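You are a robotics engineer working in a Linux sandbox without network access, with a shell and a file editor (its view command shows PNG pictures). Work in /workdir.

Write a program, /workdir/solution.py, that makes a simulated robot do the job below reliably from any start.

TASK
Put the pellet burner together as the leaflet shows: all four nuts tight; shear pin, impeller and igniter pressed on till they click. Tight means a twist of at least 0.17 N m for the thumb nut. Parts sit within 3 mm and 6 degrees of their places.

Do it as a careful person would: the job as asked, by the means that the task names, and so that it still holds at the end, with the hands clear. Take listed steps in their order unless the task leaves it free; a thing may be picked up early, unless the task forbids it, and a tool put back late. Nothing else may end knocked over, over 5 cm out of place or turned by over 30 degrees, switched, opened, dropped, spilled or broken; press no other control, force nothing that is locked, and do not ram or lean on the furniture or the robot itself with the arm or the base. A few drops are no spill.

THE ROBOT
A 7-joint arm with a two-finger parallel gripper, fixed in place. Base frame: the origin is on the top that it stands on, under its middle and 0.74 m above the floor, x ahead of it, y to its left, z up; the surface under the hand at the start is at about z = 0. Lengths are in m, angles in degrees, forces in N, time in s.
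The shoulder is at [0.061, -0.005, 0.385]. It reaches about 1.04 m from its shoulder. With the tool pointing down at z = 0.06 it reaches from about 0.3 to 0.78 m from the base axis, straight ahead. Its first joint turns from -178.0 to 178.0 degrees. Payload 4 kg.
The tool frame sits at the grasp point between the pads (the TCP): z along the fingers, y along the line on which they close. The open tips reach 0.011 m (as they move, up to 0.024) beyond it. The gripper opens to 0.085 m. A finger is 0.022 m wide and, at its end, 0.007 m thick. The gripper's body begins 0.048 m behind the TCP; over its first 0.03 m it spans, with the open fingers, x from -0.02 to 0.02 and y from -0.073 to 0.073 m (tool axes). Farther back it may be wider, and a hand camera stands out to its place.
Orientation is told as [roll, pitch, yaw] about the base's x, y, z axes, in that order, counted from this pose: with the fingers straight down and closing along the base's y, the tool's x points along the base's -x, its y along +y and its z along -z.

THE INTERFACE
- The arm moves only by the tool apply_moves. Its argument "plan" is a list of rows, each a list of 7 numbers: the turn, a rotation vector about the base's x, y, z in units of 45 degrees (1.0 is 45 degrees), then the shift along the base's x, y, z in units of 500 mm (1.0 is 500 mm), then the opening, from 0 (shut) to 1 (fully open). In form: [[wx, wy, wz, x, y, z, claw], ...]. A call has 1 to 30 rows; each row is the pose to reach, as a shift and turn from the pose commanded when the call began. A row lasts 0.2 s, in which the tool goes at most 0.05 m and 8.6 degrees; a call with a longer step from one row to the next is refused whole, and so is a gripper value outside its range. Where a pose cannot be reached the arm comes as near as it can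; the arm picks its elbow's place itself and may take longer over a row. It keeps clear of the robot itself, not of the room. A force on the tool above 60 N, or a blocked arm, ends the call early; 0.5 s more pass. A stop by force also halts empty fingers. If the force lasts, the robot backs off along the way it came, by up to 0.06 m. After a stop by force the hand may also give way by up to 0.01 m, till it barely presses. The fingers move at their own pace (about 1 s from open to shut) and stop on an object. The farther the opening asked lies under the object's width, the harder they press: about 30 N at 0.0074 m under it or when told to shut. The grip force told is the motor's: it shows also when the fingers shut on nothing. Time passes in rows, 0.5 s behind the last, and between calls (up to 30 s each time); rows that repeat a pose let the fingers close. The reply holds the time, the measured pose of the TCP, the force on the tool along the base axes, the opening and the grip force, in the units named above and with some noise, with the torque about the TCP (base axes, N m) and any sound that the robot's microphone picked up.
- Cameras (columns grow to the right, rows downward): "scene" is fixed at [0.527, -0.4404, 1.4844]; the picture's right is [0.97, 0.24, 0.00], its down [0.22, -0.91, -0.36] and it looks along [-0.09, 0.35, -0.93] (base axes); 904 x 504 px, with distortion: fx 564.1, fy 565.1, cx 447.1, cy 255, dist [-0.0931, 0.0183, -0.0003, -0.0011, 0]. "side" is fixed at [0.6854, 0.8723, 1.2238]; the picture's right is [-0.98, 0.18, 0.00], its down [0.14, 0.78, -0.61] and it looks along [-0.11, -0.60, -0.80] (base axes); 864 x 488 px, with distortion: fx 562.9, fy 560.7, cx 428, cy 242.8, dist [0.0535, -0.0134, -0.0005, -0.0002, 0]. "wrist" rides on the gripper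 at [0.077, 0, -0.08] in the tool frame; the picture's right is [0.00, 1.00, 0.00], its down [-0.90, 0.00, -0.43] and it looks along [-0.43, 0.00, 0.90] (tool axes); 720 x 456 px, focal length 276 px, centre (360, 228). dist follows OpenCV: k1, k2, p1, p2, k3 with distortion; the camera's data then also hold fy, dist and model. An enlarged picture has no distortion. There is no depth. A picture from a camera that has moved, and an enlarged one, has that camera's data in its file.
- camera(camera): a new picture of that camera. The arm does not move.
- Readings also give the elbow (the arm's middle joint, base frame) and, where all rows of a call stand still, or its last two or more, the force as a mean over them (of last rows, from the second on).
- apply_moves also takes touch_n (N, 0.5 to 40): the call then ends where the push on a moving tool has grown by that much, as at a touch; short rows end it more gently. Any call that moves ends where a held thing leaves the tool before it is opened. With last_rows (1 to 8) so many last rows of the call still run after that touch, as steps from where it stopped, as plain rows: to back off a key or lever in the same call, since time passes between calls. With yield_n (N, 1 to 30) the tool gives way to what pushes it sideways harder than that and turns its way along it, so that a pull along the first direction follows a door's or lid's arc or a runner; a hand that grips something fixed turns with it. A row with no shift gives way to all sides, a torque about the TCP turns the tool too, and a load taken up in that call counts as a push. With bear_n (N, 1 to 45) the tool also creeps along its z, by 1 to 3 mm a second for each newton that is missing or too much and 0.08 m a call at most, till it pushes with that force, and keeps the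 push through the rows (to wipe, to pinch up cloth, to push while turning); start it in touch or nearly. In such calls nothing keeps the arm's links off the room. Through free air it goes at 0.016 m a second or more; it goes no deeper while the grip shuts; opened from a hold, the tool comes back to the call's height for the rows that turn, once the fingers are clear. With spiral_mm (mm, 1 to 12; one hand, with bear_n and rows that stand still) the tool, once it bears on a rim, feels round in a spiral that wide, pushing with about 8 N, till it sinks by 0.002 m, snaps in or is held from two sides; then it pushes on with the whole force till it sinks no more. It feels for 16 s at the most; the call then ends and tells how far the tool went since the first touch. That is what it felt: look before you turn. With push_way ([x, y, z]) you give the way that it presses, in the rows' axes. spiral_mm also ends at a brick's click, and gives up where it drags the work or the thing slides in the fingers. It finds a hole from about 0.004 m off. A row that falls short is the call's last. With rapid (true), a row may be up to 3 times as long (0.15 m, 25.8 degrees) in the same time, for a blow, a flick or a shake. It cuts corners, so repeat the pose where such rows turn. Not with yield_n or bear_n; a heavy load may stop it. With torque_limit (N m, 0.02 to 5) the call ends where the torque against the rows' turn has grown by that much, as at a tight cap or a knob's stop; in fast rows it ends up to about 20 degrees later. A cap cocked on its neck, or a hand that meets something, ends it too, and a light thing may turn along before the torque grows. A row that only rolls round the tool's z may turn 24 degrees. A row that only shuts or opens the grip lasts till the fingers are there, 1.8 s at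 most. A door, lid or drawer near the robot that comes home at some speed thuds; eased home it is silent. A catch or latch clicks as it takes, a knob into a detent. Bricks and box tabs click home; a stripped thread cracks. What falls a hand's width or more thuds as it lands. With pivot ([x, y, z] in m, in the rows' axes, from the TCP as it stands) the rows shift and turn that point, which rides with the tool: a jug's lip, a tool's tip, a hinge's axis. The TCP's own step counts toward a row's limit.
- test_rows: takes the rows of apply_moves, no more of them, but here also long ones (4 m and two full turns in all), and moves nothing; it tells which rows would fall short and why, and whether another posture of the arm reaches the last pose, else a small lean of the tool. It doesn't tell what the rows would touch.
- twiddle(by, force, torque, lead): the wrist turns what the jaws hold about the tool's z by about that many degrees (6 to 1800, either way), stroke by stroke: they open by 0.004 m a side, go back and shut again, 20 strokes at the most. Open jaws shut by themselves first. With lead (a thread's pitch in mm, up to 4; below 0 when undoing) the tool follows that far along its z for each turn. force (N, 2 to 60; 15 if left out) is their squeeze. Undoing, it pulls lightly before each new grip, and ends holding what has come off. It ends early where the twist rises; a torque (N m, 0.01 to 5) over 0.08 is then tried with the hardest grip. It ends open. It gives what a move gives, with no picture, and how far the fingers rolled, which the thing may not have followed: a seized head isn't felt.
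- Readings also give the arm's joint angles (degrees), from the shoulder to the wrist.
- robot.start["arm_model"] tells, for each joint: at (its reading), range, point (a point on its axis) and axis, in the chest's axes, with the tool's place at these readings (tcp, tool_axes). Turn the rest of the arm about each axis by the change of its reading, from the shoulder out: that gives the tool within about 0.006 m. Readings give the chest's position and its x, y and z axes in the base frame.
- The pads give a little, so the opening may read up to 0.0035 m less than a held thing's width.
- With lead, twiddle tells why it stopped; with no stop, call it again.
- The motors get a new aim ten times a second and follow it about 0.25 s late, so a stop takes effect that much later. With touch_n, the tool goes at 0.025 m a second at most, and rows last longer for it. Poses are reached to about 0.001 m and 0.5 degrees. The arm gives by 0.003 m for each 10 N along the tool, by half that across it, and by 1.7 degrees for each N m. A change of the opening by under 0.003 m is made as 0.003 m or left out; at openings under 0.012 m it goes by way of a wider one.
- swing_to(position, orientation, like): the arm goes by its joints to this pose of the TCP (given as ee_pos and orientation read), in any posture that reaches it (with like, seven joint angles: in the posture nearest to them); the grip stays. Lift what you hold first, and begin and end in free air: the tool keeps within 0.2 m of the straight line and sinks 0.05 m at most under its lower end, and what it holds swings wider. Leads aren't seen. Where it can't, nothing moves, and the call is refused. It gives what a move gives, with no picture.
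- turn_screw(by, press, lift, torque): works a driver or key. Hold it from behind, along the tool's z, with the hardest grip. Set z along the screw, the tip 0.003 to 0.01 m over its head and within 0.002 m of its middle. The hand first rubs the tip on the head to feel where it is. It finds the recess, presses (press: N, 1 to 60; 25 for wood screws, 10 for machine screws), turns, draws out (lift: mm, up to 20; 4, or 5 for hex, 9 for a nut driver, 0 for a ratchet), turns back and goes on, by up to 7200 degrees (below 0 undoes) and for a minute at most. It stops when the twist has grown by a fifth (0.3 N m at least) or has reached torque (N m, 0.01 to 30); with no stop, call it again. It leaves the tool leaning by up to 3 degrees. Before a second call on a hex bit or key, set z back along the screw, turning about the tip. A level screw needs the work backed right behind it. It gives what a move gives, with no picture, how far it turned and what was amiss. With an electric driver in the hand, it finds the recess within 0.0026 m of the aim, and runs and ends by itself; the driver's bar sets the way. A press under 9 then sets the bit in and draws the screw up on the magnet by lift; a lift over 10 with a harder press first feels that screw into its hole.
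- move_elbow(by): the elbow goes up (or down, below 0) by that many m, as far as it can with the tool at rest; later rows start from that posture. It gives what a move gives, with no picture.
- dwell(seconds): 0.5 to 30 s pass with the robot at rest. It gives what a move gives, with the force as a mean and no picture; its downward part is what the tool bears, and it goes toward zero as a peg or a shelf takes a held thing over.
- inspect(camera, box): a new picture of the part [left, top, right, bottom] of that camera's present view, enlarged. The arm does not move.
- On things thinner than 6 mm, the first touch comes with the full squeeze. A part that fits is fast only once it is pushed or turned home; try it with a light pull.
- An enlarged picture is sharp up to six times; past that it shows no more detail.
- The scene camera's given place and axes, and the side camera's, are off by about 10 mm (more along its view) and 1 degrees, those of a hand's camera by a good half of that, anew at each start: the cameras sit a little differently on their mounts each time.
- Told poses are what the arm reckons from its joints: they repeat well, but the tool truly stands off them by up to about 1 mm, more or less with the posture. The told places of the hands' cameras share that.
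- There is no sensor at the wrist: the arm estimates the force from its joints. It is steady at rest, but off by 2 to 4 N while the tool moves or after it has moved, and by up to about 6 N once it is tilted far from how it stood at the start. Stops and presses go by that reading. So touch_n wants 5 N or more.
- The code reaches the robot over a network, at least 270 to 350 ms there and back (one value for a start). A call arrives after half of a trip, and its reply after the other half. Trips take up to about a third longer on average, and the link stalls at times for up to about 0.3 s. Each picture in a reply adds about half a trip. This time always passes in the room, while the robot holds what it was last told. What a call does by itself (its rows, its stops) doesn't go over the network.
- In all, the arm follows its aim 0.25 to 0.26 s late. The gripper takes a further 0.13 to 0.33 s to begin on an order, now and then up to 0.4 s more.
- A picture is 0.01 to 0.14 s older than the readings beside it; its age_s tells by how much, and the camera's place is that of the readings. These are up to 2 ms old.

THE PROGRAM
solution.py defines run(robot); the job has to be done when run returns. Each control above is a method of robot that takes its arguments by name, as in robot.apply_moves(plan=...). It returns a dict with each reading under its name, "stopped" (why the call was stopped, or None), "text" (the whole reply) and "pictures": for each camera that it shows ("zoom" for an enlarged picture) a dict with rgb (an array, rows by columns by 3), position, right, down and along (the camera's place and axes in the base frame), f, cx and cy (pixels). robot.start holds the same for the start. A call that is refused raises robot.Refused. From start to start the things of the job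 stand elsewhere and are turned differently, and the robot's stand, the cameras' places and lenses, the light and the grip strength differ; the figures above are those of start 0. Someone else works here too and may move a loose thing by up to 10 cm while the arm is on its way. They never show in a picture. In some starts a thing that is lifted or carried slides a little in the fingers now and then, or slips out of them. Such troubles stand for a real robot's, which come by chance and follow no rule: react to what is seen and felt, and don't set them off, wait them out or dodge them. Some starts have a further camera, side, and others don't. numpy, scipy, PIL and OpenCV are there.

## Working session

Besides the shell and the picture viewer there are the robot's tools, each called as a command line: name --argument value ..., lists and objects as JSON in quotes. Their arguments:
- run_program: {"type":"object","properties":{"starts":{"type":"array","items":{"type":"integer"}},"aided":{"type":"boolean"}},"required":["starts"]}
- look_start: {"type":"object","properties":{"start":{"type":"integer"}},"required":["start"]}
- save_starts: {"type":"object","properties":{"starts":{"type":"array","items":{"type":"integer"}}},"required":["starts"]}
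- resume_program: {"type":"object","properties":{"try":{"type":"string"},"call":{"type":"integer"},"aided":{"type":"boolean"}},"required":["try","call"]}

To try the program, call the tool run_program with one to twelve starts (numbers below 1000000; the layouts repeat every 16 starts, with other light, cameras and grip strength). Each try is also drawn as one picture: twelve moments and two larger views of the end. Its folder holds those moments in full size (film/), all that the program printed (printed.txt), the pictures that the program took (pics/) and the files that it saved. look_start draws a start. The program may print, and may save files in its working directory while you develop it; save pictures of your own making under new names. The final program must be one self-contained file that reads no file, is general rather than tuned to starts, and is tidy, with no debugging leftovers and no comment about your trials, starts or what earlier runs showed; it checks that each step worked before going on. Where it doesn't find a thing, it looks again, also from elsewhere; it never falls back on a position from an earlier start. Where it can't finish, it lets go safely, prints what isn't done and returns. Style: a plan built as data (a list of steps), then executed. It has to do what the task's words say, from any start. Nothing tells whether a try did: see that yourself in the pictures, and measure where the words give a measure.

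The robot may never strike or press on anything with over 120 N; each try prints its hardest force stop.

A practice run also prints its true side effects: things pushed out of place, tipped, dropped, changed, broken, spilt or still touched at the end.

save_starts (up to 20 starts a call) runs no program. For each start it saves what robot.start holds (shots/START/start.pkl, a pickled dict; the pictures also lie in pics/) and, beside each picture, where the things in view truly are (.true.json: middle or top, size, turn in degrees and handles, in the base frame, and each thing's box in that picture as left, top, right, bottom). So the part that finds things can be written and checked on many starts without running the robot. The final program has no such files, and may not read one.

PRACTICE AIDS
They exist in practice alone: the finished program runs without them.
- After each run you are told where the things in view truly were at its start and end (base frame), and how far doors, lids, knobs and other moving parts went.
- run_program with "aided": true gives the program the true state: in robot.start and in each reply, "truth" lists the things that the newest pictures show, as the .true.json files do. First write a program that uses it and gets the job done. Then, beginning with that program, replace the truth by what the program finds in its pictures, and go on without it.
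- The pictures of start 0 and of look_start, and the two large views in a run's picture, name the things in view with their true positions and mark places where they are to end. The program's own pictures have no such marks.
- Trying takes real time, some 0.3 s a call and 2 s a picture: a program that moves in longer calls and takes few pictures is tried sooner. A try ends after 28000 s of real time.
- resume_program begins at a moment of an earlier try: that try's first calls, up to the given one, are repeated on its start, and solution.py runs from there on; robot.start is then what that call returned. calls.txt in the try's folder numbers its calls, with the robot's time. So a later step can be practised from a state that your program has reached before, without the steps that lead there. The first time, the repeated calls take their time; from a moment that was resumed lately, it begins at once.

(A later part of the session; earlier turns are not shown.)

```bash
cd /workdir; ls; wc -l src/*; ls dev; diff -r src src_022 | head -200
```

```text
__pycache__
dev
pics
runs
shots
solution.py
src
src_019
src_022
start0
    85 src/a_head.py
   122 src/b_shapes.py
   177 src/c_parts.py
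   103 src/c_z.py
   268 src/d_vision.py
    77 src/d_w_search.py
   208 src/e_arm.py
   361 src/f_bench.py
   136 src/g_hand.py
   300 src/h_scout.py
   423 src/i_fitter.py
    95 src/j_plan.py
  2355 total
augers.py
base.py
build.sh
cal.pkl
cal.py
ch1.pkl
ch1.py
ch2.pkl
ch2.py
ch3.pkl
ch3.py
dbg1.py
det.pkl
det.py
det2.py
drift.py
ed.sh
entries.py
fallen.py
geo.py
glare.py
joint.py
kin.py
leads.py
lg.sh
lib.py
mont.py
obst.py
one.py
ortho.py
pano.py
parts.pkl
parts1.py
parts2.py
parts3.py
parts4.py
parts5.py
plan.py
refit_test.py
rest_test.py
shapefit.py
smoke.py
snap.py
sub.py
t.py
t24.py
t24b.py
t24c.py
t41.py
twist.py
verify.py
z_log.py
z_mix.py
z_nonuts.py
z_nutexp.py
z_short.py
z_small.py
z_survey.py
z_torque.py
z_which.py
diff -r src/c_z.py src_022/c_z.py
22c22
<     """By its square end, where it is apt to droop, or across two flights wherever they are uppermost."""
---
>     """By its square end, or across two flights wherever they are uppermost."""
25c25
<     return (Grip(12, (19, 0, 0), 4, ALONG_Y, 3, slides=(0, -3, 3, -6, 6), roll=6, lean=8, span=20, frames=faces),
---
>     return (Grip(12, (19, 0, 0), 4, ALONG_Y, slides=(0, -3, 3, -6, 6), roll=6, span=20, frames=faces),
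diff -r src/d_w_search.py src_022/d_w_search.py
60c60
<         perched = apply(T, model.wire)[:, 2].min() > DECK * MM / 2 or (kind.rolls and tilt_of(rest) > 1)
---
>         perched = apply(T, model.wire)[:, 2].min() > DECK * MM / 2
diff -r src/f_bench.py src_022/f_bench.py
100,102d99
<     def over_chassis(self, points):
<         return CHASSIS.distance(apply(inverse(self.chassis), points) * [1, 1, 0]) <= MM
< 
104c101
<         """Points just over the table or the chassis where a thing could lie."""
---
>         """Points just over the table where a thing could lie."""
106d102
<         spots[self.over_chassis(spots)] += (DECK + 25) * MM * UP
diff -r src/g_hand.py src_022/g_hand.py
108,113d107
<     def go_to_look(self, T):
<         """Goes there and opens the empty fingers, so that they hide little."""
<         self.travel(T)
<         if self.opening < FULL_OPENING - MM and self.bench.hand_gap(self.aim, FULL_OPENING) > 5 * MM and not self.load:
<             self.grip(FULL_OPENING)
< 
129,130c123
<             camera = Camera(T @ WRIST_CAMERA, self.mount, FULL_OPENING)
<             seen = camera.sees(points[::len(points) // 150 + 1], self.bench.furniture())
---
>             seen = Camera(T @ WRIST_CAMERA, self.mount, self.width).sees(points[::len(points) // 150 + 1], self.bench.furniture())
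diff -r src/h_scout.py src_022/h_scout.py
19,26d18
< def ways_to_lie(kind):
<     """The poses in which a thing is looked for, the usual one first."""
<     if not kind.rolls:
<         return kind.rests
<     slopes = [pose(rotation=turn([0, pitch, 0])) for pitch in (0, 12, -12, 24, -24, 36, -36)]
<     return [shifted(T, (3 * MM - apply(T, kind.model.wire)[:, 2].min()) * UP) for T in slopes]
< 
< 
154c146
<             for rest in ways_to_lie(kind) if fallen else ways_to_lie(kind)[:1]:
---
>             for rest in [shifted(kind.rests[0], 3 * MM * UP)] if kind.rolls else kind.rests if fallen else kind.rests[:1]:
193c185
<             ground = self.bench.over_chassis(thing.middle[None])[0] * DECK * MM
---
>             on_chassis = CHASSIS.distance((apply(inverse(self.bench.chassis), thing.middle) * [1, 1, 0])[None])[0] <= MM
199c191
<                     yield shifted(T, sight * (ground - apply(T, thing.kind.model.wire)[:, 2].min()) / sight[2])
---
>                     yield shifted(T, sight * (on_chassis * DECK * MM - apply(T, thing.kind.model.wire)[:, 2].min()) / sight[2])
251c243
<                     self.hand.go_to_look(T)
---
>                     self.hand.travel(T)
272c264
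<             self.hand.go_to_look(self.hand.viewpoint(place, 0.36, unseen if len(unseen) > 3 else spots, attempt))
---
>             self.hand.travel(self.hand.viewpoint(place, 0.36, unseen if len(unseen) > 3 else spots, attempt))
diff -r src/i_fitter.py src_022/i_fitter.py
98c98
<                 hand.go_to_look(hand.viewpoint(thing.middle, 0.22, thing.corners, attempt))
---
>                 hand.travel(hand.viewpoint(thing.middle, 0.22, thing.corners, attempt))
```

```bash
cd /workdir; cat src/h_scout.py
```

```text
# ---------------------------------------------------------------- looking

SURE, LIKELY, POSSIBLE = 0.8, 0.62, 0.3      # scores of a match
SCENERY = ('rest', 'mug')                    # things that only have to be kept clear of


def overlap(one, other):
    """Whether two things would take up the same room."""
    if np.linalg.norm(one.middle - other.middle) > one.kind.model.radius + other.kind.model.radius:
        return False
    if {one.kind.name, other.kind.name} in ({'auger', 'rest'}, {'stand', 'pin'}, {'stand', 'igniter'}):
        return False
    if other.seated is not None:
        return (clearance(0.4 * one.middle + 0.6 * one.corners, [other.body]) < 0).mean() > 0.25
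    outlines = [cv2.convexHull(np.float32(thing.corners[:, :2] / MM)) for thing in (one, other)]
    return cv2.intersectConvexConvex(*outlines)[0] > 0.3 * min(map(cv2.contourArea, outlines))


def ways_to_lie(kind):
    """The poses in which a thing is looked for, the usual one first."""
    if not kind.rolls:
        return kind.rests
    slopes = [pose(rotation=turn([0, pitch, 0])) for pitch in (0, 12, -12, 24, -24, 36, -36)]
    return [shifted(T, (3 * MM - apply(T, kind.model.wire)[:, 2].min()) * UP) for T in slopes]


def variants(kind, T):
    """The turns that a thing may have which was found at pose T: one on its side is easily mistaken end for end."""
    centre = apply(T, np.array(kind.balance or (0, 0, 0)) * MM)
    if kind.rolls:
        return [turned(T @ pose(rotation=turn([roll, 0, 0])), yaw * UP, centre)
                for roll in range(0, 360, 45) for yaw in range(-9, 10, 3)]
    yaws = range(0, 360, 6) if 20 < tilt_of(T) < 160 else (0, -4, 4, -8, 8) if kind.period else (0,)
    return [turned(T, yaw * UP, centre) for yaw in yaws]


def screwed(kind, T):
    """All poses of the auger on the line of pose T, either way round, but for a shift along it."""
    centre = pose(np.array(kind.balance) * MM)
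    return [T @ centre @ pose(rotation=turn([roll, 0, 0])) @ pose(yaw=flip) @ inverse(centre)
            for flip in (0, 180) for roll in range(0, 360, 10)]


def by_label(fan, T, view, others):
    """The fan's faces differ only by the blue label on the upper one.  Of the poses that look like T, this is the one
    nearest to its present pose that has the label on the side where the view shows it."""
    def facing(T):
        return unit(view.eye - apply(T, fan.kind.model.middle)) @ T[:3, 2]

    def blueness(points):
        uv = view.project(points)
        return np.median(sample(view.log, uv[:, :1], uv[:, 1:])[:, 0] @ [-1, 0, 1])

    poses = [T @ flip @ alike for flip in (np.eye(4), pose(25 * MM * UP, turn([180, 0, 0]))) for alike in fan.kind.alike]
    front = max(poses, key=facing)
    hub, frame = (apply(front, np.c_[circle(r), np.full(24, 25)] * MM) for r in (5, 28.5))
    if facing(front) > 0.25 and view.sees(hub, others).all():
        poses = [T for T in poses if (facing(T) > 0) == (blueness(hub) > blueness(frame) + 0.25)]
    return min(poses, key=lambda T: angle_between(T, fan.pose))


class Scout:
    """Finds the chassis and the things round it, and keeps their poses true."""

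    def __init__(self, hand):
        self.hand, self.kinematics = hand, hand.kinematics
        self.bench, self.leads, self.stations = None, [], []
        self.in_stand, self.handled = set(IN_STAND), set()

    def station(self, bearing, radius, lean, height=0.48):
        return hand_pose(self.kinematics.shoulder * [1, 1, 0] + radius * heading(bearing) + height * UP, bearing, lean)

    def set_up(self):
        """Finds the chassis, and from several pictures of it how the camera sits on its mount."""
        hand, first = self.hand, self.kinematics.bearing(self.hand.tool[:3, 3])
        inward = -35 if first > 0 else 35
        for T in [self.station(first + k * inward, *spot) for spot in ((0.36, 16), (0.46, 25.5)) for k in (0, 1, 2)]:
            hand.swing(T)
            hand.go([T])
            view = hand.look()
            chassis, score = find_chassis(view)
            if score > 0.48:
                self.bench = hand.bench = Bench(self.kinematics, pose([*chassis[:2, 3], DECK * MM], yaw=yaw_of(chassis)))
                if self.calibrate([view]):
                    return
        raise Trouble('the chassis was not found')

    def calibrate(self, views):
        hand, guess = self.hand, self.bench.chassis
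        bearing = self.kinematics.bearing(guess[:3, 3])
        fits = [fit_chassis(views[0], guess, 0.028)]
        for side, height in ((-100, 0.27), (0, 0.2), (100, 0.22), (50, 0.3), (-50, 0.22), (0, 0.32)):
            hand.travel(self.kinematics.within_reach(hand_pose([*guess[:2, 3], height], bearing + side)))
            view = hand.look()
            T = fit_chassis(view, guess, 0.028)
            hit, seen = match(CHASSIS, T, [view])
            if hit > 0.5 and seen > 0.55:
                views, fits = views + [view], fits + [T]
            if len(views) == 4:
                chassis, hand.mount = calibrate(views, fits)
                self.bench = hand.bench = Bench(self.kinematics, chassis)
                return True
        return False

    def missing(self):
        counts = {kind: kind.count - sum(thing.kind is kind for thing in self.bench.things) for kind in KINDS.values()}
        return [kind for kind, count in counts.items() if count > 0 and kind.name not in self.in_stand]

    def model_of(self, kind):
        return filled_stand(self.in_stand) if kind.name == 'stand' else kind.model

    def shown_from(self, T, spots):
        camera = Camera(T @ WRIST_CAMERA, self.hand.mount, FULL_OPENING)
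        near = np.linalg.norm((spots - camera.eye)[:, :2], axis=1) < 0.42
        return near & camera.inside(camera.project(spots), 25) & camera.sees(spots, self.bench.furniture())

    def next_stations(self):
        """Places to look from, not used lately, that together show the whole table and above all what was seen least."""
        spots, options = self.bench.open_spots(0.04), []
        slants = [(25.5, 0.48), (10, 0.48)] + [(10, 0.34), (-10, 0.34), (-25, 0.25)] * bool(self.stations)
        for bearing, radius, slant in itertools.product(range(-120, 121, 10), (0.3, 0.42, 0.55), slants):
            T = self.station(bearing, radius, *slant)
            fresh = all(apart(T, used) > 0.1 for used in self.stations[-10:])
            at_ease = np.isfinite(self.kinematics.strain(T)) and self.kinematics.posture(T)[1] > -12
            if fresh and at_ease and self.hand.room(T) >= TRAVEL_ROOM:
                options.append((T, self.shown_from(T, spots)))
        chosen, worth = [], 0.4 ** sum((self.shown_from(T, spots) for T in self.stations[-10:]), np.zeros(len(spots)))
        least = worth.sum() / 60
        while options and len(chosen) < 5:
            T, shown = max(options, key=lambda option: worth[option[1]].sum())
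            if worth[shown].sum() < least:
                break
            chosen.append(T)
            worth[shown] = 0
        self.stations += chosen
        return sorted(chosen, key=lambda T: self.kinematics.bearing(T[:3, 3]))

    def note_leads(self, view, centre, reach, anyhow=False):
        """Notes where in the view, within reach of centre, each missing thing may lie.  One that has been handled may
        have fallen, and is also looked for on its side and on the chassis; with anyhow, all are."""
        bench, others = self.bench, self.bench.bodies()
        table = bench.spots(0.004)
        table = table[view.inside(view.project(table), 5)]
        table = table[~mask_at(view.covered(others + [view.fingers]), view.project(table + 0.015 * UP))]
        if len(table) < 100:
            return
        masks = colour_masks(view, table[::len(table) // 500 + 1])
        for kind in self.missing():
            spots, fallen = [table], anyhow or kind.name in self.handled
            for perches in map(bench.perches, (0, 0.012, 0.025, 0.04, 0.055) if fallen and kind.grips else ()):
                spots.append(perches[view.sees(perches + 0.008 * UP, others)])
            spots = np.vstack(spots)
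            spots = spots[np.linalg.norm((spots - centre)[:, :2], axis=1) < reach]
            for rest in ways_to_lie(kind) if fallen else ways_to_lie(kind)[:1]:
                found = search(kind, self.model_of(kind), rest, view, masks, spots, others)
                self.leads += [Thing(kind, T, score - tilt_of(rest) / 2000) for score, T in found if score > POSSIBLE]

    def follow_leads(self):
        """Takes the best leads for true; a doubtful one only after a closer look, an unusual one after two."""
        leads, self.leads, refuted = sorted(self.leads, key=lambda lead: -lead.score), [], []
        for lead in leads:
            doubts = [other for other in refuted if other.kind is lead.kind]
            if lead.kind not in self.missing() or any(overlap(lead, other) for other in self.bench.things + doubts):
                continue
            if lead.stands and lead.score >= (LIKELY if lead.kind.name in SCENERY else SURE):
                self.admit(lead)
            elif len(doubts) < 4 and lead.kind.name not in SCENERY:
                rivals = [other for other in leads if other.kind is lead.kind and overlap(lead, other)]
                rivals = {(round(tilt_of(other.pose) / 20), round(other.middle[2] / 0.02)): other for other in rivals[::-1]}
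                thing = self.visit([lead, *(other for other in rivals.values() if other is not lead)])
                if thing and (thing.stands or self.visit([thing], 1)):
                    self.admit(thing)
                else:
                    refuted.append(lead)

    def admit(self, thing):
        self.bench.things.append(thing)
        if thing.kind.name == 'stand':
            self.bench.things += [Thing(KINDS[name], thing.pose @ IN_STAND[name]) for name in sorted(self.in_stand)]

    def visit(self, guesses, attempt=0):
        """Has a close look at a place; gives the one of these things that is there, if any is."""
        self.hand.travel(self.hand.viewpoint(guesses[0].middle, 0.26, guesses[0].corners, attempt))
        view = self.hand.look(guesses[0].corners, 0.02)
        best = max(guesses, key=lambda thing: self.refit(thing, view, 8 * MM))
        return best if best.score > LIKELY else None

    def resting_poses(self, thing, eye):
        """The poses, near its present one and on the same line of sight, in which a thing can lie at rest."""
        if thing.kind.name in self.in_stand:
            yield thing.pose
        elif not thing.kind.rolls:
            ground = self.bench.over_chassis(thing.middle[None])[0] * DECK * MM
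            for rest in thing.kind.rests:
                up = max((thing.pose[:3, :3] @ (rest @ alike)[2, :3] for alike in thing.kind.alike), key=lambda up: up[2])
                angle, sight = np.degrees(np.arccos(min(up[2], 1))), thing.middle - eye
                if angle < 30:
                    T = turned(thing.pose, angle * unit(np.cross(up, UP)), thing.middle)
                    yield shifted(T, sight * (ground - apply(T, thing.kind.model.wire)[:, 2].min()) / sight[2])

    def best_fit(self, kind, guesses, shifts, stray, view, others):
        """The best (score, pose) that comes of the guesses, each moved by one of the shifts."""
        model, trials, fits = self.model_of(kind), [], []
        for T in guesses:
            scores = scan(model, T, shifts, view, 1.2 * MM, model.radius / 20, others)
            trials.append((scores.max(), shifted(T, shifts[scores.argmax()])))
        for _, T in sorted(trials, key=lambda trial: -trial[0])[:len(trials) // 8 + 1][:8]:
            T = refine(model, T, [view], stray, (3, 2, 1.5, 1, 1), others, turn(yaw_of(T) * UP))
            hit, seen = match(model, T, [view], others)
            sunk = max(0.0, -2 - apply(T, model.wire)[:, 2].min() / MM)
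            fits.append((hit / kind.usual * min(1, seen / 0.5) - sunk / 12, T))
        return max(fits, key=lambda fit: fit[0])

    def fit_near(self, thing, view, reach):
        """The best (score, pose) of a lying thing within reach of its present pose."""
        kind, shifts = thing.kind, grid(reach, reach, 0, step=1.5 * MM)
        others = self.bench.furniture() if kind.name == 'stand' else self.bench.bodies([thing])
        resting, free = spread(3, 3, 0.4, 0.4, 0.4, 4), spread(3, 3, 2, 4 + 8 * kind.rolls, 4, 4)
        fits = [self.best_fit(kind, variants(kind, T), shifts, resting, view, others)
                for T in self.resting_poses(thing, view.eye)]
        score, T = max(fits, key=lambda fit: fit[0], default=(-np.inf, None))
        if score < SURE and kind.grips:
            fit = self.best_fit(kind, variants(kind, thing.pose), shifts, free, view, others)
            score, T = fit if fit[0] > score + 0.1 else (score, T)
        if kind.rolls:
            along = grid(0.04, 0, 0, step=0.5 * MM) @ T[:3, :3].T
            score, T = max((score, T), self.best_fit(kind, screwed(kind, T), along, free, view, others), key=lambda fit: fit[0])
        return score, T

    def refit(self, thing, view, reach):
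        """Fits a lying thing anew within about reach of its pose, and tells how well it matches."""
        score, T = self.fit_near(thing, view, reach)
        if score < SURE:
            score, T = max((score, T), self.fit_near(thing, view, 2 * reach), key=lambda fit: fit[0])
        if not thing.kind.period:
            T = T @ pose(yaw=turn_of(inverse(T) @ thing.pose)[2])
        if score > LIKELY:
            thing.pose = by_label(thing, T, view, self.bench.bodies([thing])) if thing.kind.name == 'fan' else T
        thing.score = score
        return score

    def needed(self):
        return [kind for kind in self.missing() if kind.name not in SCENERY]

    def survey(self):
        """Looks over the whole table, from new places each time, until all parts are found or it has done so thrice."""
        for attempt in range(3):
            views = []
            for T in self.next_stations():
                with contextlib.suppress(Trouble):
                    self.hand.go_to_look(T)
                    views.append(self.hand.panorama())
            if self.bench.leaflet is None and views:
                self.bench.leaflet = find_leaflet(self.bench.chassis, views)
            while views:
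                self.note_leads(views[-1], views.pop().eye, 0.55, anyhow=attempt == 2)
            self.follow_leads()
            if not self.needed():
                return

    def forget(self, thing):
        """Gives a thing up for lost, with the stand and all in it if it is one of these."""
        names = self.in_stand | {'stand'}
        lost = [other for other in self.bench.things if other.kind.name in names] if thing.kind.name in names else [thing]
        self.bench.things = [other for other in self.bench.things if other not in lost]

    def look_round(self, place):
        """Finds anew what is missing or has been moved: round this place first, then everywhere."""
        place, spots = place * [1, 1, 0], self.bench.open_spots(0.02)
        spots = unseen = np.vstack([place, spots[np.linalg.norm(spots - place, axis=1) < 0.15]])
        for attempt in range(3):
            self.hand.go_to_look(self.hand.viewpoint(place, 0.36, unseen if len(unseen) > 3 else spots, attempt))
            view = self.hand.panorama()
            unseen = unseen[~view.sees(unseen, self.bench.furniture())]
            for thing in self.bench.loose():
                near = np.linalg.norm((thing.middle - place)[:2]) < 0.22 and thing.kind.name not in self.in_stand
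                shown = view.sees(thing.corners, self.bench.bodies([thing])).mean() > 0.8
                if near and shown and self.refit(thing, view, 4 * MM) < LIKELY:
                    self.forget(thing)
            self.note_leads(view, place, 0.3)
            self.leads += [Thing(KINDS[name], stand.pose @ T, POSSIBLE)
                           for stand in self.bench.named('stand') for name, T in IN_STAND.items()]
            self.follow_leads()
            if not self.needed():
                return
        self.survey()

    def find_again(self, thing):
        name = thing.kind.name
        if name in self.in_stand:
            self.in_stand.remove(name)
            if not self.visit(self.bench.named('stand')):
                self.in_stand.add(name)
        self.forget(thing)
        self.look_round(thing.middle)

    def follow_up(self, thing):
        """Finds out from here how a thing lies that has just been let go or pushed, and looks for it if it is gone."""
        if self.refit(thing, self.hand.look(thing.corners, 0.02), 12 * MM) < LIKELY:
            self.find_again(thing)
```

```bash
cd /workdir; cat src/i_fitter.py
```

```text
# ---------------------------------------------------------------- taking and fitting parts

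TOUCH = 6.0                # N
PRESSES = (22, 31, 40)     # N, tried in turn on a part that has to click
CLICKS = ('click', 'snap')
HOVER = 8.0                # mm between a carried part and its seat's entry while it is lined up
PITCH = 0.85               # mm by which a nut sinks in a turn of the hand
CORNER_RISE = 1.2 * MM     # by which the corners of a tight nut push the pads apart
CORNER_LEVER = 0.0096      # N m of twist that this takes, for each N of squeeze
NUT_SQUEEZE = 30.0         # N
TIGHT = 0.17               # N m
NUDGES = (0, 0.8, 0.8, 0.8, 0, 1.2, 1.2, 1.7)      # mm aside, each time another way, for tries at a seat


@dataclass
class Release:
    """How a part is let go: its turn in the seat, how many mm above it, and the opening."""
    turn: np.ndarray
    drop: float
    opening: float


class Fitter:
    """Carries out one step of the plan.  After a Trouble, fit goes on from wherever the part then is."""

    def __init__(self, scout, step):
        self.scout, self.hand, self.step, self.fitted = scout, scout.hand, step, None
        self.parkings = self.entries = self.fastenings = self.troubles = 0
        self.nudges = (by * MM * heading(137.5 * k) for k, by in enumerate(itertools.cycle(NUDGES)))

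    @property
    def bench(self):
        return self.hand.bench

    def fit(self):
        step = self.step
        waiting = [thing for thing in self.bench.named(step.part) if self.in_place(thing, step.tight)]
        if waiting and not self.hand.load and self.fastenings < 2:
            thing = waiting[0]
        else:
            self.take()
            thing, self.fastenings = self.put_in(), 0
        if not self.clicked():
            self.check(thing, step.tight)
            if step.fasten:
                self.fastenings += 1
                getattr(self, step.fasten)(thing)
        thing.pose = shifted(self.seated_like(thing), (thing.pose - self.seat())[:3, 3] * [1, 1, 0])
        self.fitted, thing.seated = thing, inverse(self.bench.chassis) @ thing.pose

    def reopen(self):
        """Has the step gone through again: its part is looked at, and fitted anew if it has left its place."""
        self.fitted.seated, self.fitted = None, None

    # ---- the seat

    def seat(self):
        hosts = self.bench.named(self.step.host, fitted=True)
        host = hosts[0].pose if hosts else self.bench.chassis
        return pose(host[:3, 3], yaw=yaw_of(host)) @ self.step.seat

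    def mouth(self):
        """The seat, moved sideways under the hole of the step's guide."""
        guides, seat = self.bench.named(self.step.guide, fitted=True), self.seat()
        return shifted(seat, (guides[0].pose - seat)[:3, 3] * [1, 1, 0]) if guides else seat

    def seated_like(self, thing):
        """The pose in the seat that is headed as the thing is now."""
        seat = min((self.seat() @ alike for alike in thing.kind.alike), key=lambda T: angle_between(T, thing.pose))
        return turned(seat, turn_of(thing.pose @ inverse(seat)) * UP, seat[:3, 3])

    def height_of(self, thing):
        """How many mm the thing stands over its seat."""
        return (thing.pose - self.seat())[2, 3] / MM

    def in_place(self, thing, too_high):
        miss = (thing.pose - self.seat())[:3, 3] / MM
        miss[2] -= np.clip(miss[2], 0, too_high)
        seats = [self.seated_like(thing)] if thing.kind.period <= 60 else [self.seat() @ alike for alike in thing.kind.alike]
        return np.linalg.norm(miss) < 2.6 and min(angle_between(T, thing.pose) for T in seats) < (8 if too_high else 5)

    def sight_seat(self, views):
        """Measures the chassis and the parts that the seat is on from here."""
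        bench = self.bench
        others = [thing.body for thing in bench.things]
        stray = spread(2, 2, 1, 0.02, 0.02, 0.3)
        bench.place_chassis(refine(CHASSIS, bench.chassis, views, stray, (3, 2, 1.2, 0.8, 0.8), others))
        for host in bench.named(self.step.host, fitted=True) + bench.named(self.step.guide, fitted=True):
            host.pose = refine(*host.body, views, spread(0.7, 0.7, 0.2, 0.1, 0.1, 1), (2, 1.2, 0.8, 0.6), bench.bodies([host]))

    def check(self, thing, too_high):
        """Makes sure, by looking from here and if need be from elsewhere, that a part which has been let go is in place."""
        hand, model, guess = self.hand, thing.kind.model, self.seated_like(thing)
        lifts, others = np.arange(-2, 12, 0.7)[:, None] * MM * UP, self.bench.bodies([thing])
        for attempt in range(3):
            thing.pose = guess
            if attempt:
                hand.go_to_look(hand.viewpoint(thing.middle, 0.22, thing.corners, attempt))
            view = hand.look(thing.corners, 0.012)
            scores = scan(model, guess, lifts, view, MM, model.radius / 25, others) - 8 * abs(lifts[:, 2] - 0.6 * too_high * MM)
            thing.pose = refine(model, shifted(guess, lifts[scores.argmax()]), [view], spread(0.7, 0.7, 1.5, 1, 1, 2),
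                                (2.5, 1.8, 1.2, 0.8, 0.8), others)
            thing.score = match(model, thing.pose, [view], others)[0] / thing.kind.usual
            if thing.score > LIKELY and self.in_place(thing, too_high):
                return
        self.scout.follow_up(thing)
        raise Trouble(f'the {thing.kind.name} does not sit in its place')

    # ---- choosing a hold

    def hidden(self, thing, tool):
        """Whether other parts would stand between the camera and the way into the seat."""
        entry = self.step.entry * MM * UP
        eye = apply(shifted(tool, entry + HOVER * MM * UP), WRIST_CAMERA[:3, 3])
        mouth = self.seat()[None, :3, 3] + entry + 3 * MM * UP
        return any(model.hides(apply(inverse(T), eye), apply(inverse(T), mouth))[0] for model, T in self.bench.bodies([thing]))

    def release_for(self, thing, hold, known):
        """The cost of fitting a thing that is held so, and how to let go of it; known keeps what was worked out."""
        seat, drops, best = self.seat(), self.step.drops, (np.inf, None)
        for drop, alike in itertools.product(drops, thing.kind.alike):
            tool, fall = shifted(seat, drop * MM * UP) @ alike @ hold.tool, 2 * drop / max(4, *drops)
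            if fall < best[0] and -tool[2, 2] > STEEPEST:
                key = (tuple(np.round(tool[:3] * [300, 300, 300, 3000]).ravel()), hold.width)
                if key not in known:
                    cost, opening = set_cost(self.bench, thing, tool, hold.width)
                    known[key] = cost + 1.5 * (np.isfinite(cost) and self.hidden(thing, tool)), opening
                cost, opening = known[key]
                if cost + fall < best[0]:
                    best = (cost + fall, Release(alike, drop, opening))
        return best

    def release(self):
        """How to let go of the load in its seat; None if it cannot be fitted as it is held."""
        return self.release_for(self.hand.load, self.hand.hold(), {})[1]

    def choose(self):
        """The part for this step, a hold on it and the opening to come with.  If no hold lets it be fitted well,
        the hold is one with which it can be laid down better.  None if there is no hold at all."""
        known, things = {}, self.bench.named(self.step.part)

        def to_seat(option):
            later = self.release_for(*option, known)[0]
            cost, opening = pick_cost(self.bench, *option) if np.isfinite(later) else (np.inf, None)
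            return cost + later, opening

        def to_table(option):
            later = best_rest(option[0].kind, option[1])[0]
            cost, opening = pick_cost(self.bench, *option) if np.isfinite(later) else (np.inf, None)
            return cost + later, opening

        best = None
        for rolled in (False, True):
            if best is None or best[0] > 6:
                options = [(hold.cost, (thing, hold)) for thing in things for hold in possible_holds(thing, rolled)]
                best = cheapest(options, to_seat, best)
                best = cheapest([(cost + 7 + 5 * self.parkings, option) for cost, option in options], to_table, best)
        return best and (*best[1], best[2])

    def next_holds(self, thing):
        """Some of the best holds with which the thing, lying as it does, could be fitted, or else laid down better."""
        known, holds = {}, sorted(possible_holds(thing, False), key=lambda hold: hold.cost)
        holds = [hold for hold in holds if pads_only(thing, hold)]
        fitting = (hold for hold in holds if self.release_for(thing, hold, known)[0] < 7)
        righting = (hold for hold in holds if best_rest(thing.kind, hold)[0] < tilt_of(thing.pose) / 5 - 2)
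        spacing = 6 if thing.kind.period <= 60 and thing.stands else 1
        return list(itertools.islice(fitting, 0, 12 * spacing, spacing)) or list(itertools.islice(righting, 12))

    # ---- taking

    def take(self):
        """Ends with the part in the hand, held so that it can be fitted."""
        hand = self.hand
        if hand.load and hand.holds() and self.entries < 2 and self.release() and hand.lift_off():
            return
        for _ in range(5):
            self.free_hand()
            if not self.bench.named(self.step.part):
                self.scout.survey()
            if not self.bench.named(self.step.part):
                raise Trouble(f'the {self.step.part} is not found')
            choice = self.choose()
            thing = self.bench.named(self.step.part)[0]
            if choice:
                self.fetch(*choice)
                if self.release():
                    return
            elif not self.scout.visit([thing], self.troubles):
                self.scout.find_again(thing)
            elif self.choose() is None:
                self.push_clear(thing)
        raise Trouble(f'the {self.step.part} cannot be held so that it fits')

    def reach_in(self, hover, tool):
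        hand = self.hand
        self.scout.handled.add(self.step.part)
        hand.go([hover, between(hover, tool, 0.25)])
        if not hand.follow([tool], step=0.005, touch_n=TOUCH):
            hand.go([hover])
            self.scout.look_round(tool[:3, 3])
            raise Trouble('the fingers met something on their way')

    def fetch(self, thing, hold, opening):
        hand, name, before = self.hand, thing.kind.name, thing.pose
        hand.travel(hover_over(thing, thing.pose @ hold.coming))
        hand.grip(opening)
        if self.scout.refit(thing, hand.look(thing.corners, 0.03), 12 * MM) < LIKELY:
            self.scout.find_again(thing)
            raise Trouble(f'the {name} was not where it had been')
        cost, opening = pick_cost(self.bench, thing, hold, 0.2 * MM)
        if np.isinf(cost) or angle_between(before, thing.pose) > 20:
            raise Trouble(f'the {name} needs another hold')
        if abs(opening - hand.opening) > MM:
            hand.grip(opening)
        tool = thing.pose @ hold.coming
        hover = hover_over(thing, tool)
        self.reach_in(hover, tool)
        miss = (inverse(hand.tool) @ tool)[:3, 3] * [1, 0, 1]
        hand.load_width, hand.told, self.entries = hold.width, '', 0
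        hand.grip(0.0)
        if not hand.holds():
            hand.grip(opening)
            hand.go([hover])
            raise Trouble(f'the fingers did not close on the {name}')
        hand.load, hand.in_hand = thing, pose(miss) @ inverse(hold.tool)
        self.scout.in_stand.discard(name)
        if not hand.lift_off():
            raise Trouble(f'the {name} did not come up')
        self.gauge(hand.look(thing.corners, 0.015))

    def push_clear(self, thing):
        """Pushes a thing that cannot be held where it lies to a freer place."""
        hand = self.hand
        tool, shift = best_push(self.bench, thing)
        hand.travel(backed(tool, 0.08))
        hand.grip(0.0)
        self.reach_in(backed(tool, 0.08), tool)
        hand.follow([shifted(tool, shift)], step=0.005, touch_n=SNAG)
        thing.pose = shifted(thing.pose, (hand.tool - tool)[:3, 3] * [1, 1, 0] - 0.006 * unit(shift))
        back = shifted(hand.aim, -0.006 * unit(shift))
        hand.go([back, backed(back, 0.08)])
        hand.grip(0.06)
        self.scout.follow_up(thing)

    def gauge(self, view):
        """Measures how the load lies in the fingers, where it may have slid."""
        hand, load = self.hand, self.hand.load
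        model, axes, guess = load.kind.model, view.tool[:3, :3], view.tool @ hand.in_hand
        pads = apply(inverse(guess), view.tool[:3, 3] + 0.015 * axes[:, 2])
        shifts, slid = grid(0.012, 0, 0.012, step=MM) @ axes.T, guess
        for axis, angles in ((1, (5, 10, 16)), (0, (3, 6, 12, 18)), (2, (3, 6))):
            trials = []
            for angle in (0, *angles, *np.negative(angles)):
                T = turned(slid, angle * axes[:, axis], apply(slid, pads))
                scores = scan(model, T, shifts, view, MM, model.radius / 25, ()) - 4 * np.linalg.norm(shifts, axis=1)
                trials.append((scores.max() - abs(angle) / 400, shifted(T, shifts[scores.argmax()])))
            slid = max(trials, key=lambda trial: trial[0])[1]
        others = self.bench.bodies([load])
        fits = [refine(model, T, [view], stray, (2.5, 1.8, 1.2, 0.8, 0.6, 0.6), others, axes, pivot=pads)
                for T, stray in ((guess, spread(1, 0.5, 0.4, 0.7, 1.2, 1)), (slid, spread(4, 1, 4, 2, 6, 2)))]
        scores = [match(model, T, [view], others)[0] / load.kind.usual for T in fits]
        best = int(scores[1] > scores[0] + 0.08)
        if scores[best] < 0.4:
            raise Trouble(f'the {load.kind.name} is not seen in the fingers')
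        hand.in_hand, load.pose = inverse(view.tool) @ fits[best], fits[best]

    # ---- letting go

    def sink(self, by, force=TOUCH):
        """Lowers the load by that many mm, or until it bears."""
        hand = self.hand
        hand.follow([shifted(hand.aim, -by * MM * UP)], step=0.003, touch_n=force)
        if not hand.holds():
            raise Trouble(f'the {hand.load.kind.name} has left the fingers')

    def let_go(self, opening, back=0.02):
        hand, thing = self.hand, self.hand.load
        hand.load = None
        hand.grip(opening)
        hand.go([backed(hand.aim, back)], step=0.015)
        return thing

    def lay_aside(self):
        """Lays the load on a free place of the table, as nearly upright as its hold allows."""
        hand, load, hold = self.hand, self.hand.load, self.hand.hold()
        _, rest, lying = best_rest(load.kind, hold)
        if rest is None:
            rest = lying = shifted(load.pose, -load.middle * [1, 1, 0] - load.corners[:, 2].min() * UP)
        load.pose = pose(load.middle * [1, 1, 0]) @ lying
        place, opening = parking_place(self.bench, load, hold, rest, lying, self.next_holds(load))
        hand.travel(shifted(place, 0.025 * UP) @ hold.tool)
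        self.sink(28)
        self.parkings += 1
        self.bench.failures.append(hand.aim)
        self.let_go(opening, 0.05).pose = place @ inverse(rest) @ lying
        self.scout.follow_up(load)

    def free_hand(self):
        """Gets rid of what the hand still holds, or finds what it has lost."""
        hand = self.hand
        if hand.load and hand.holds() and hand.lift_off():
            self.lay_aside()
        elif hand.load:
            thing = self.let_go(min(hand.load_width + 0.01, FULL_OPENING), 0.04)
            if np.linalg.norm((thing.pose - self.seat())[:2, 3]) < 0.02:
                self.scout.leads.append(Thing(thing.kind, self.seated_like(thing), POSSIBLE))
            self.scout.follow_up(thing)

    # ---- putting in

    def line_up(self):
        """Brings the load over the mouth of its seat, and tells how to let go of it."""
        hand, load = self.hand, self.hand.load
        for _ in range(4):
            release = self.release()
            if release is None:
                raise Trouble(f'the {load.kind.name} cannot be fitted as it is held')
            above = at_mm(0, 0, self.step.entry + HOVER) @ release.turn
            hand.travel(self.mouth() @ above @ inverse(hand.in_hand), touch_n=TOUCH + 3)
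            close = hand.look(np.vstack([load.corners, load.corners - HOVER * MM * UP]), 0.008)
            self.gauge(close)
            self.sight_seat([close, hand.look()])
            wanted = self.mouth() @ above
            if apart(wanted, load.pose) < 2.5 * MM and angle_between(wanted, load.pose) < 2.5:
                return release
        raise Trouble(f'the {load.kind.name} does not come into line')

    def enter(self, release):
        """Lowers the load through the mouth into its seat; False if it is held up on the way."""
        hand, step, load = self.hand, self.step, self.hand.load
        above = at_mm(0, 0, max(step.entry, release.drop) + 2.5) @ release.turn
        tool = shifted(self.mouth() @ above, next(self.nudges)) @ inverse(hand.in_hand)
        hand.go([tool])
        hand.settle(tool)
        if step.guide:
            self.sink(self.height_of(load) - step.entry + 7, step.push)
            if self.height_of(load) > step.entry - 2.5:
                return False
            hand.go([shifted(hand.aim, 0.7 * (self.seat() - self.mouth())[:3, 3])])
        self.sink(self.height_of(load) - (release.drop or -2.5), step.push)
        return self.height_of(load) <= release.drop + step.tight + 2

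    def put_in(self):
        """Lowers the load into its seat, pushes it home if it is one that clicks, and lets go of it."""
        hand, step = self.hand, self.step
        self.entries += 1
        for _ in range(4):
            release = self.line_up()
            if self.enter(release):
                if step.fasten == 'press_home' and not release.drop:
                    self.push_down(shifted(hand.aim, -self.height_of(hand.load) * MM * UP))
                return self.let_go(release.opening)
            hand.go([shifted(hand.aim, (step.entry + HOVER - self.height_of(hand.load)) * MM * UP)], step=0.01)
        raise Trouble(f'the {step.part} does not go in')

    # ---- making fast

    def clicked(self):
        return self.step.fasten == 'press_home' and self.hand.was_told(*CLICKS)

    def push_down(self, home):
        """Pushes, harder each time, until there is a click; with the part home, the tool is at that pose."""
        hand = self.hand
        for force in PRESSES:
            if not self.clicked():
                if hand.follow([shifted(home, -(3 + 0.55 * force) * MM * UP)], step=0.0015, touch_n=force):
                    hand.follow([hand.tool])

    def press_home(self, thing):
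        """Presses on the part's top with the shut fingers until it clicks."""
        hand, bench, down = self.hand, self.bench, -self.height_of(thing) * MM * UP
        poses = fingertip_poses(bench, apply(thing.pose, thing.kind.model.high * UP))
        best = cheapest([(cost + angle_between(T, hand.aim) / 200, T) for cost, T in poses],
                        lambda T: (0 if bench.hand_gap(shifted(T, down), 0, [thing]) > 3 * MM else np.inf, None))
        if best is None:
            raise Trouble(f'there is no room to press the {thing.kind.name}')
        tool = best[1]
        hand.go([backed(hand.aim, 0.015)])
        hand.travel(shifted(tool, 0.008 * UP))
        hand.grip(0.0)
        self.push_down(shifted(tool, down))
        hand.go([shifted(tool, 0.015 * UP)])
        hand.grip(0.035)
        if not self.clicked():
            raise Trouble(f'the {thing.kind.name} does not click')

    def rides_over(self, path):
        """Twists along the path, row by row, until the pads ride over the nut's corners; False if the nut goes along."""
        hand, narrowest = self.hand, self.hand.width
        for T in strides([hand.aim, *path], 0.045, 7.6):
            hand.go([T])
            if hand.width > narrowest + CORNER_RISE:
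                return True
            narrowest = min(narrowest, hand.width)
        return False

    def screw_down(self, nut):
        """Turns the nut down its stud, stroke by stroke, until it has withstood the pads twice."""
        hand, stroke, width = self.hand, best_stroke(self.bench, nut), nut.kind.grips[0].width * MM
        height, sunk, stops, squeeze = self.height_of(nut), 0.0, 0, width - 7.4 * MM
        hand.travel(backed(stroke[0], 0.03))
        hand.grip(width + STROKE_PLAY)
        self.reach_in(backed(stroke[0], 0.03), stroke[0])
        hand.load_width = width
        while stops < 2 and sunk < height + 2.5:
            poses = [shifted(T, -min(sunk, height) * MM * UP) for T in stroke]
            hand.go(poses[round(angle_between(hand.aim, poses[0]) / STROKE_STEP)::-1])
            hand.grip(squeeze)
            if not hand.holds():
                break
            squeeze = max(0.0, squeeze + (hand.reply['grip_force'] - NUT_SQUEEZE) * 0.12 * MM)
            path = [hand.aim @ inverse(poses[0]) @ T for T in poses[1:]]
            if sunk > height - 0.9:
                stops += self.rides_over(path) and hand.reply['grip_force'] * CORNER_LEVER > TIGHT
            else:
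                hand.go(path)
            sunk += PITCH * angle_between(hand.tool, poses[0]) / 360
            hand.grip(width + STROKE_PLAY)
        hand.grip(width + STROKE_PLAY)
        hand.go([backed(hand.aim, 0.025)])
        self.check(nut, 0 if stops == 2 else self.step.tight)
        if stops < 2:
            raise Trouble('the nut does not come tight')
```

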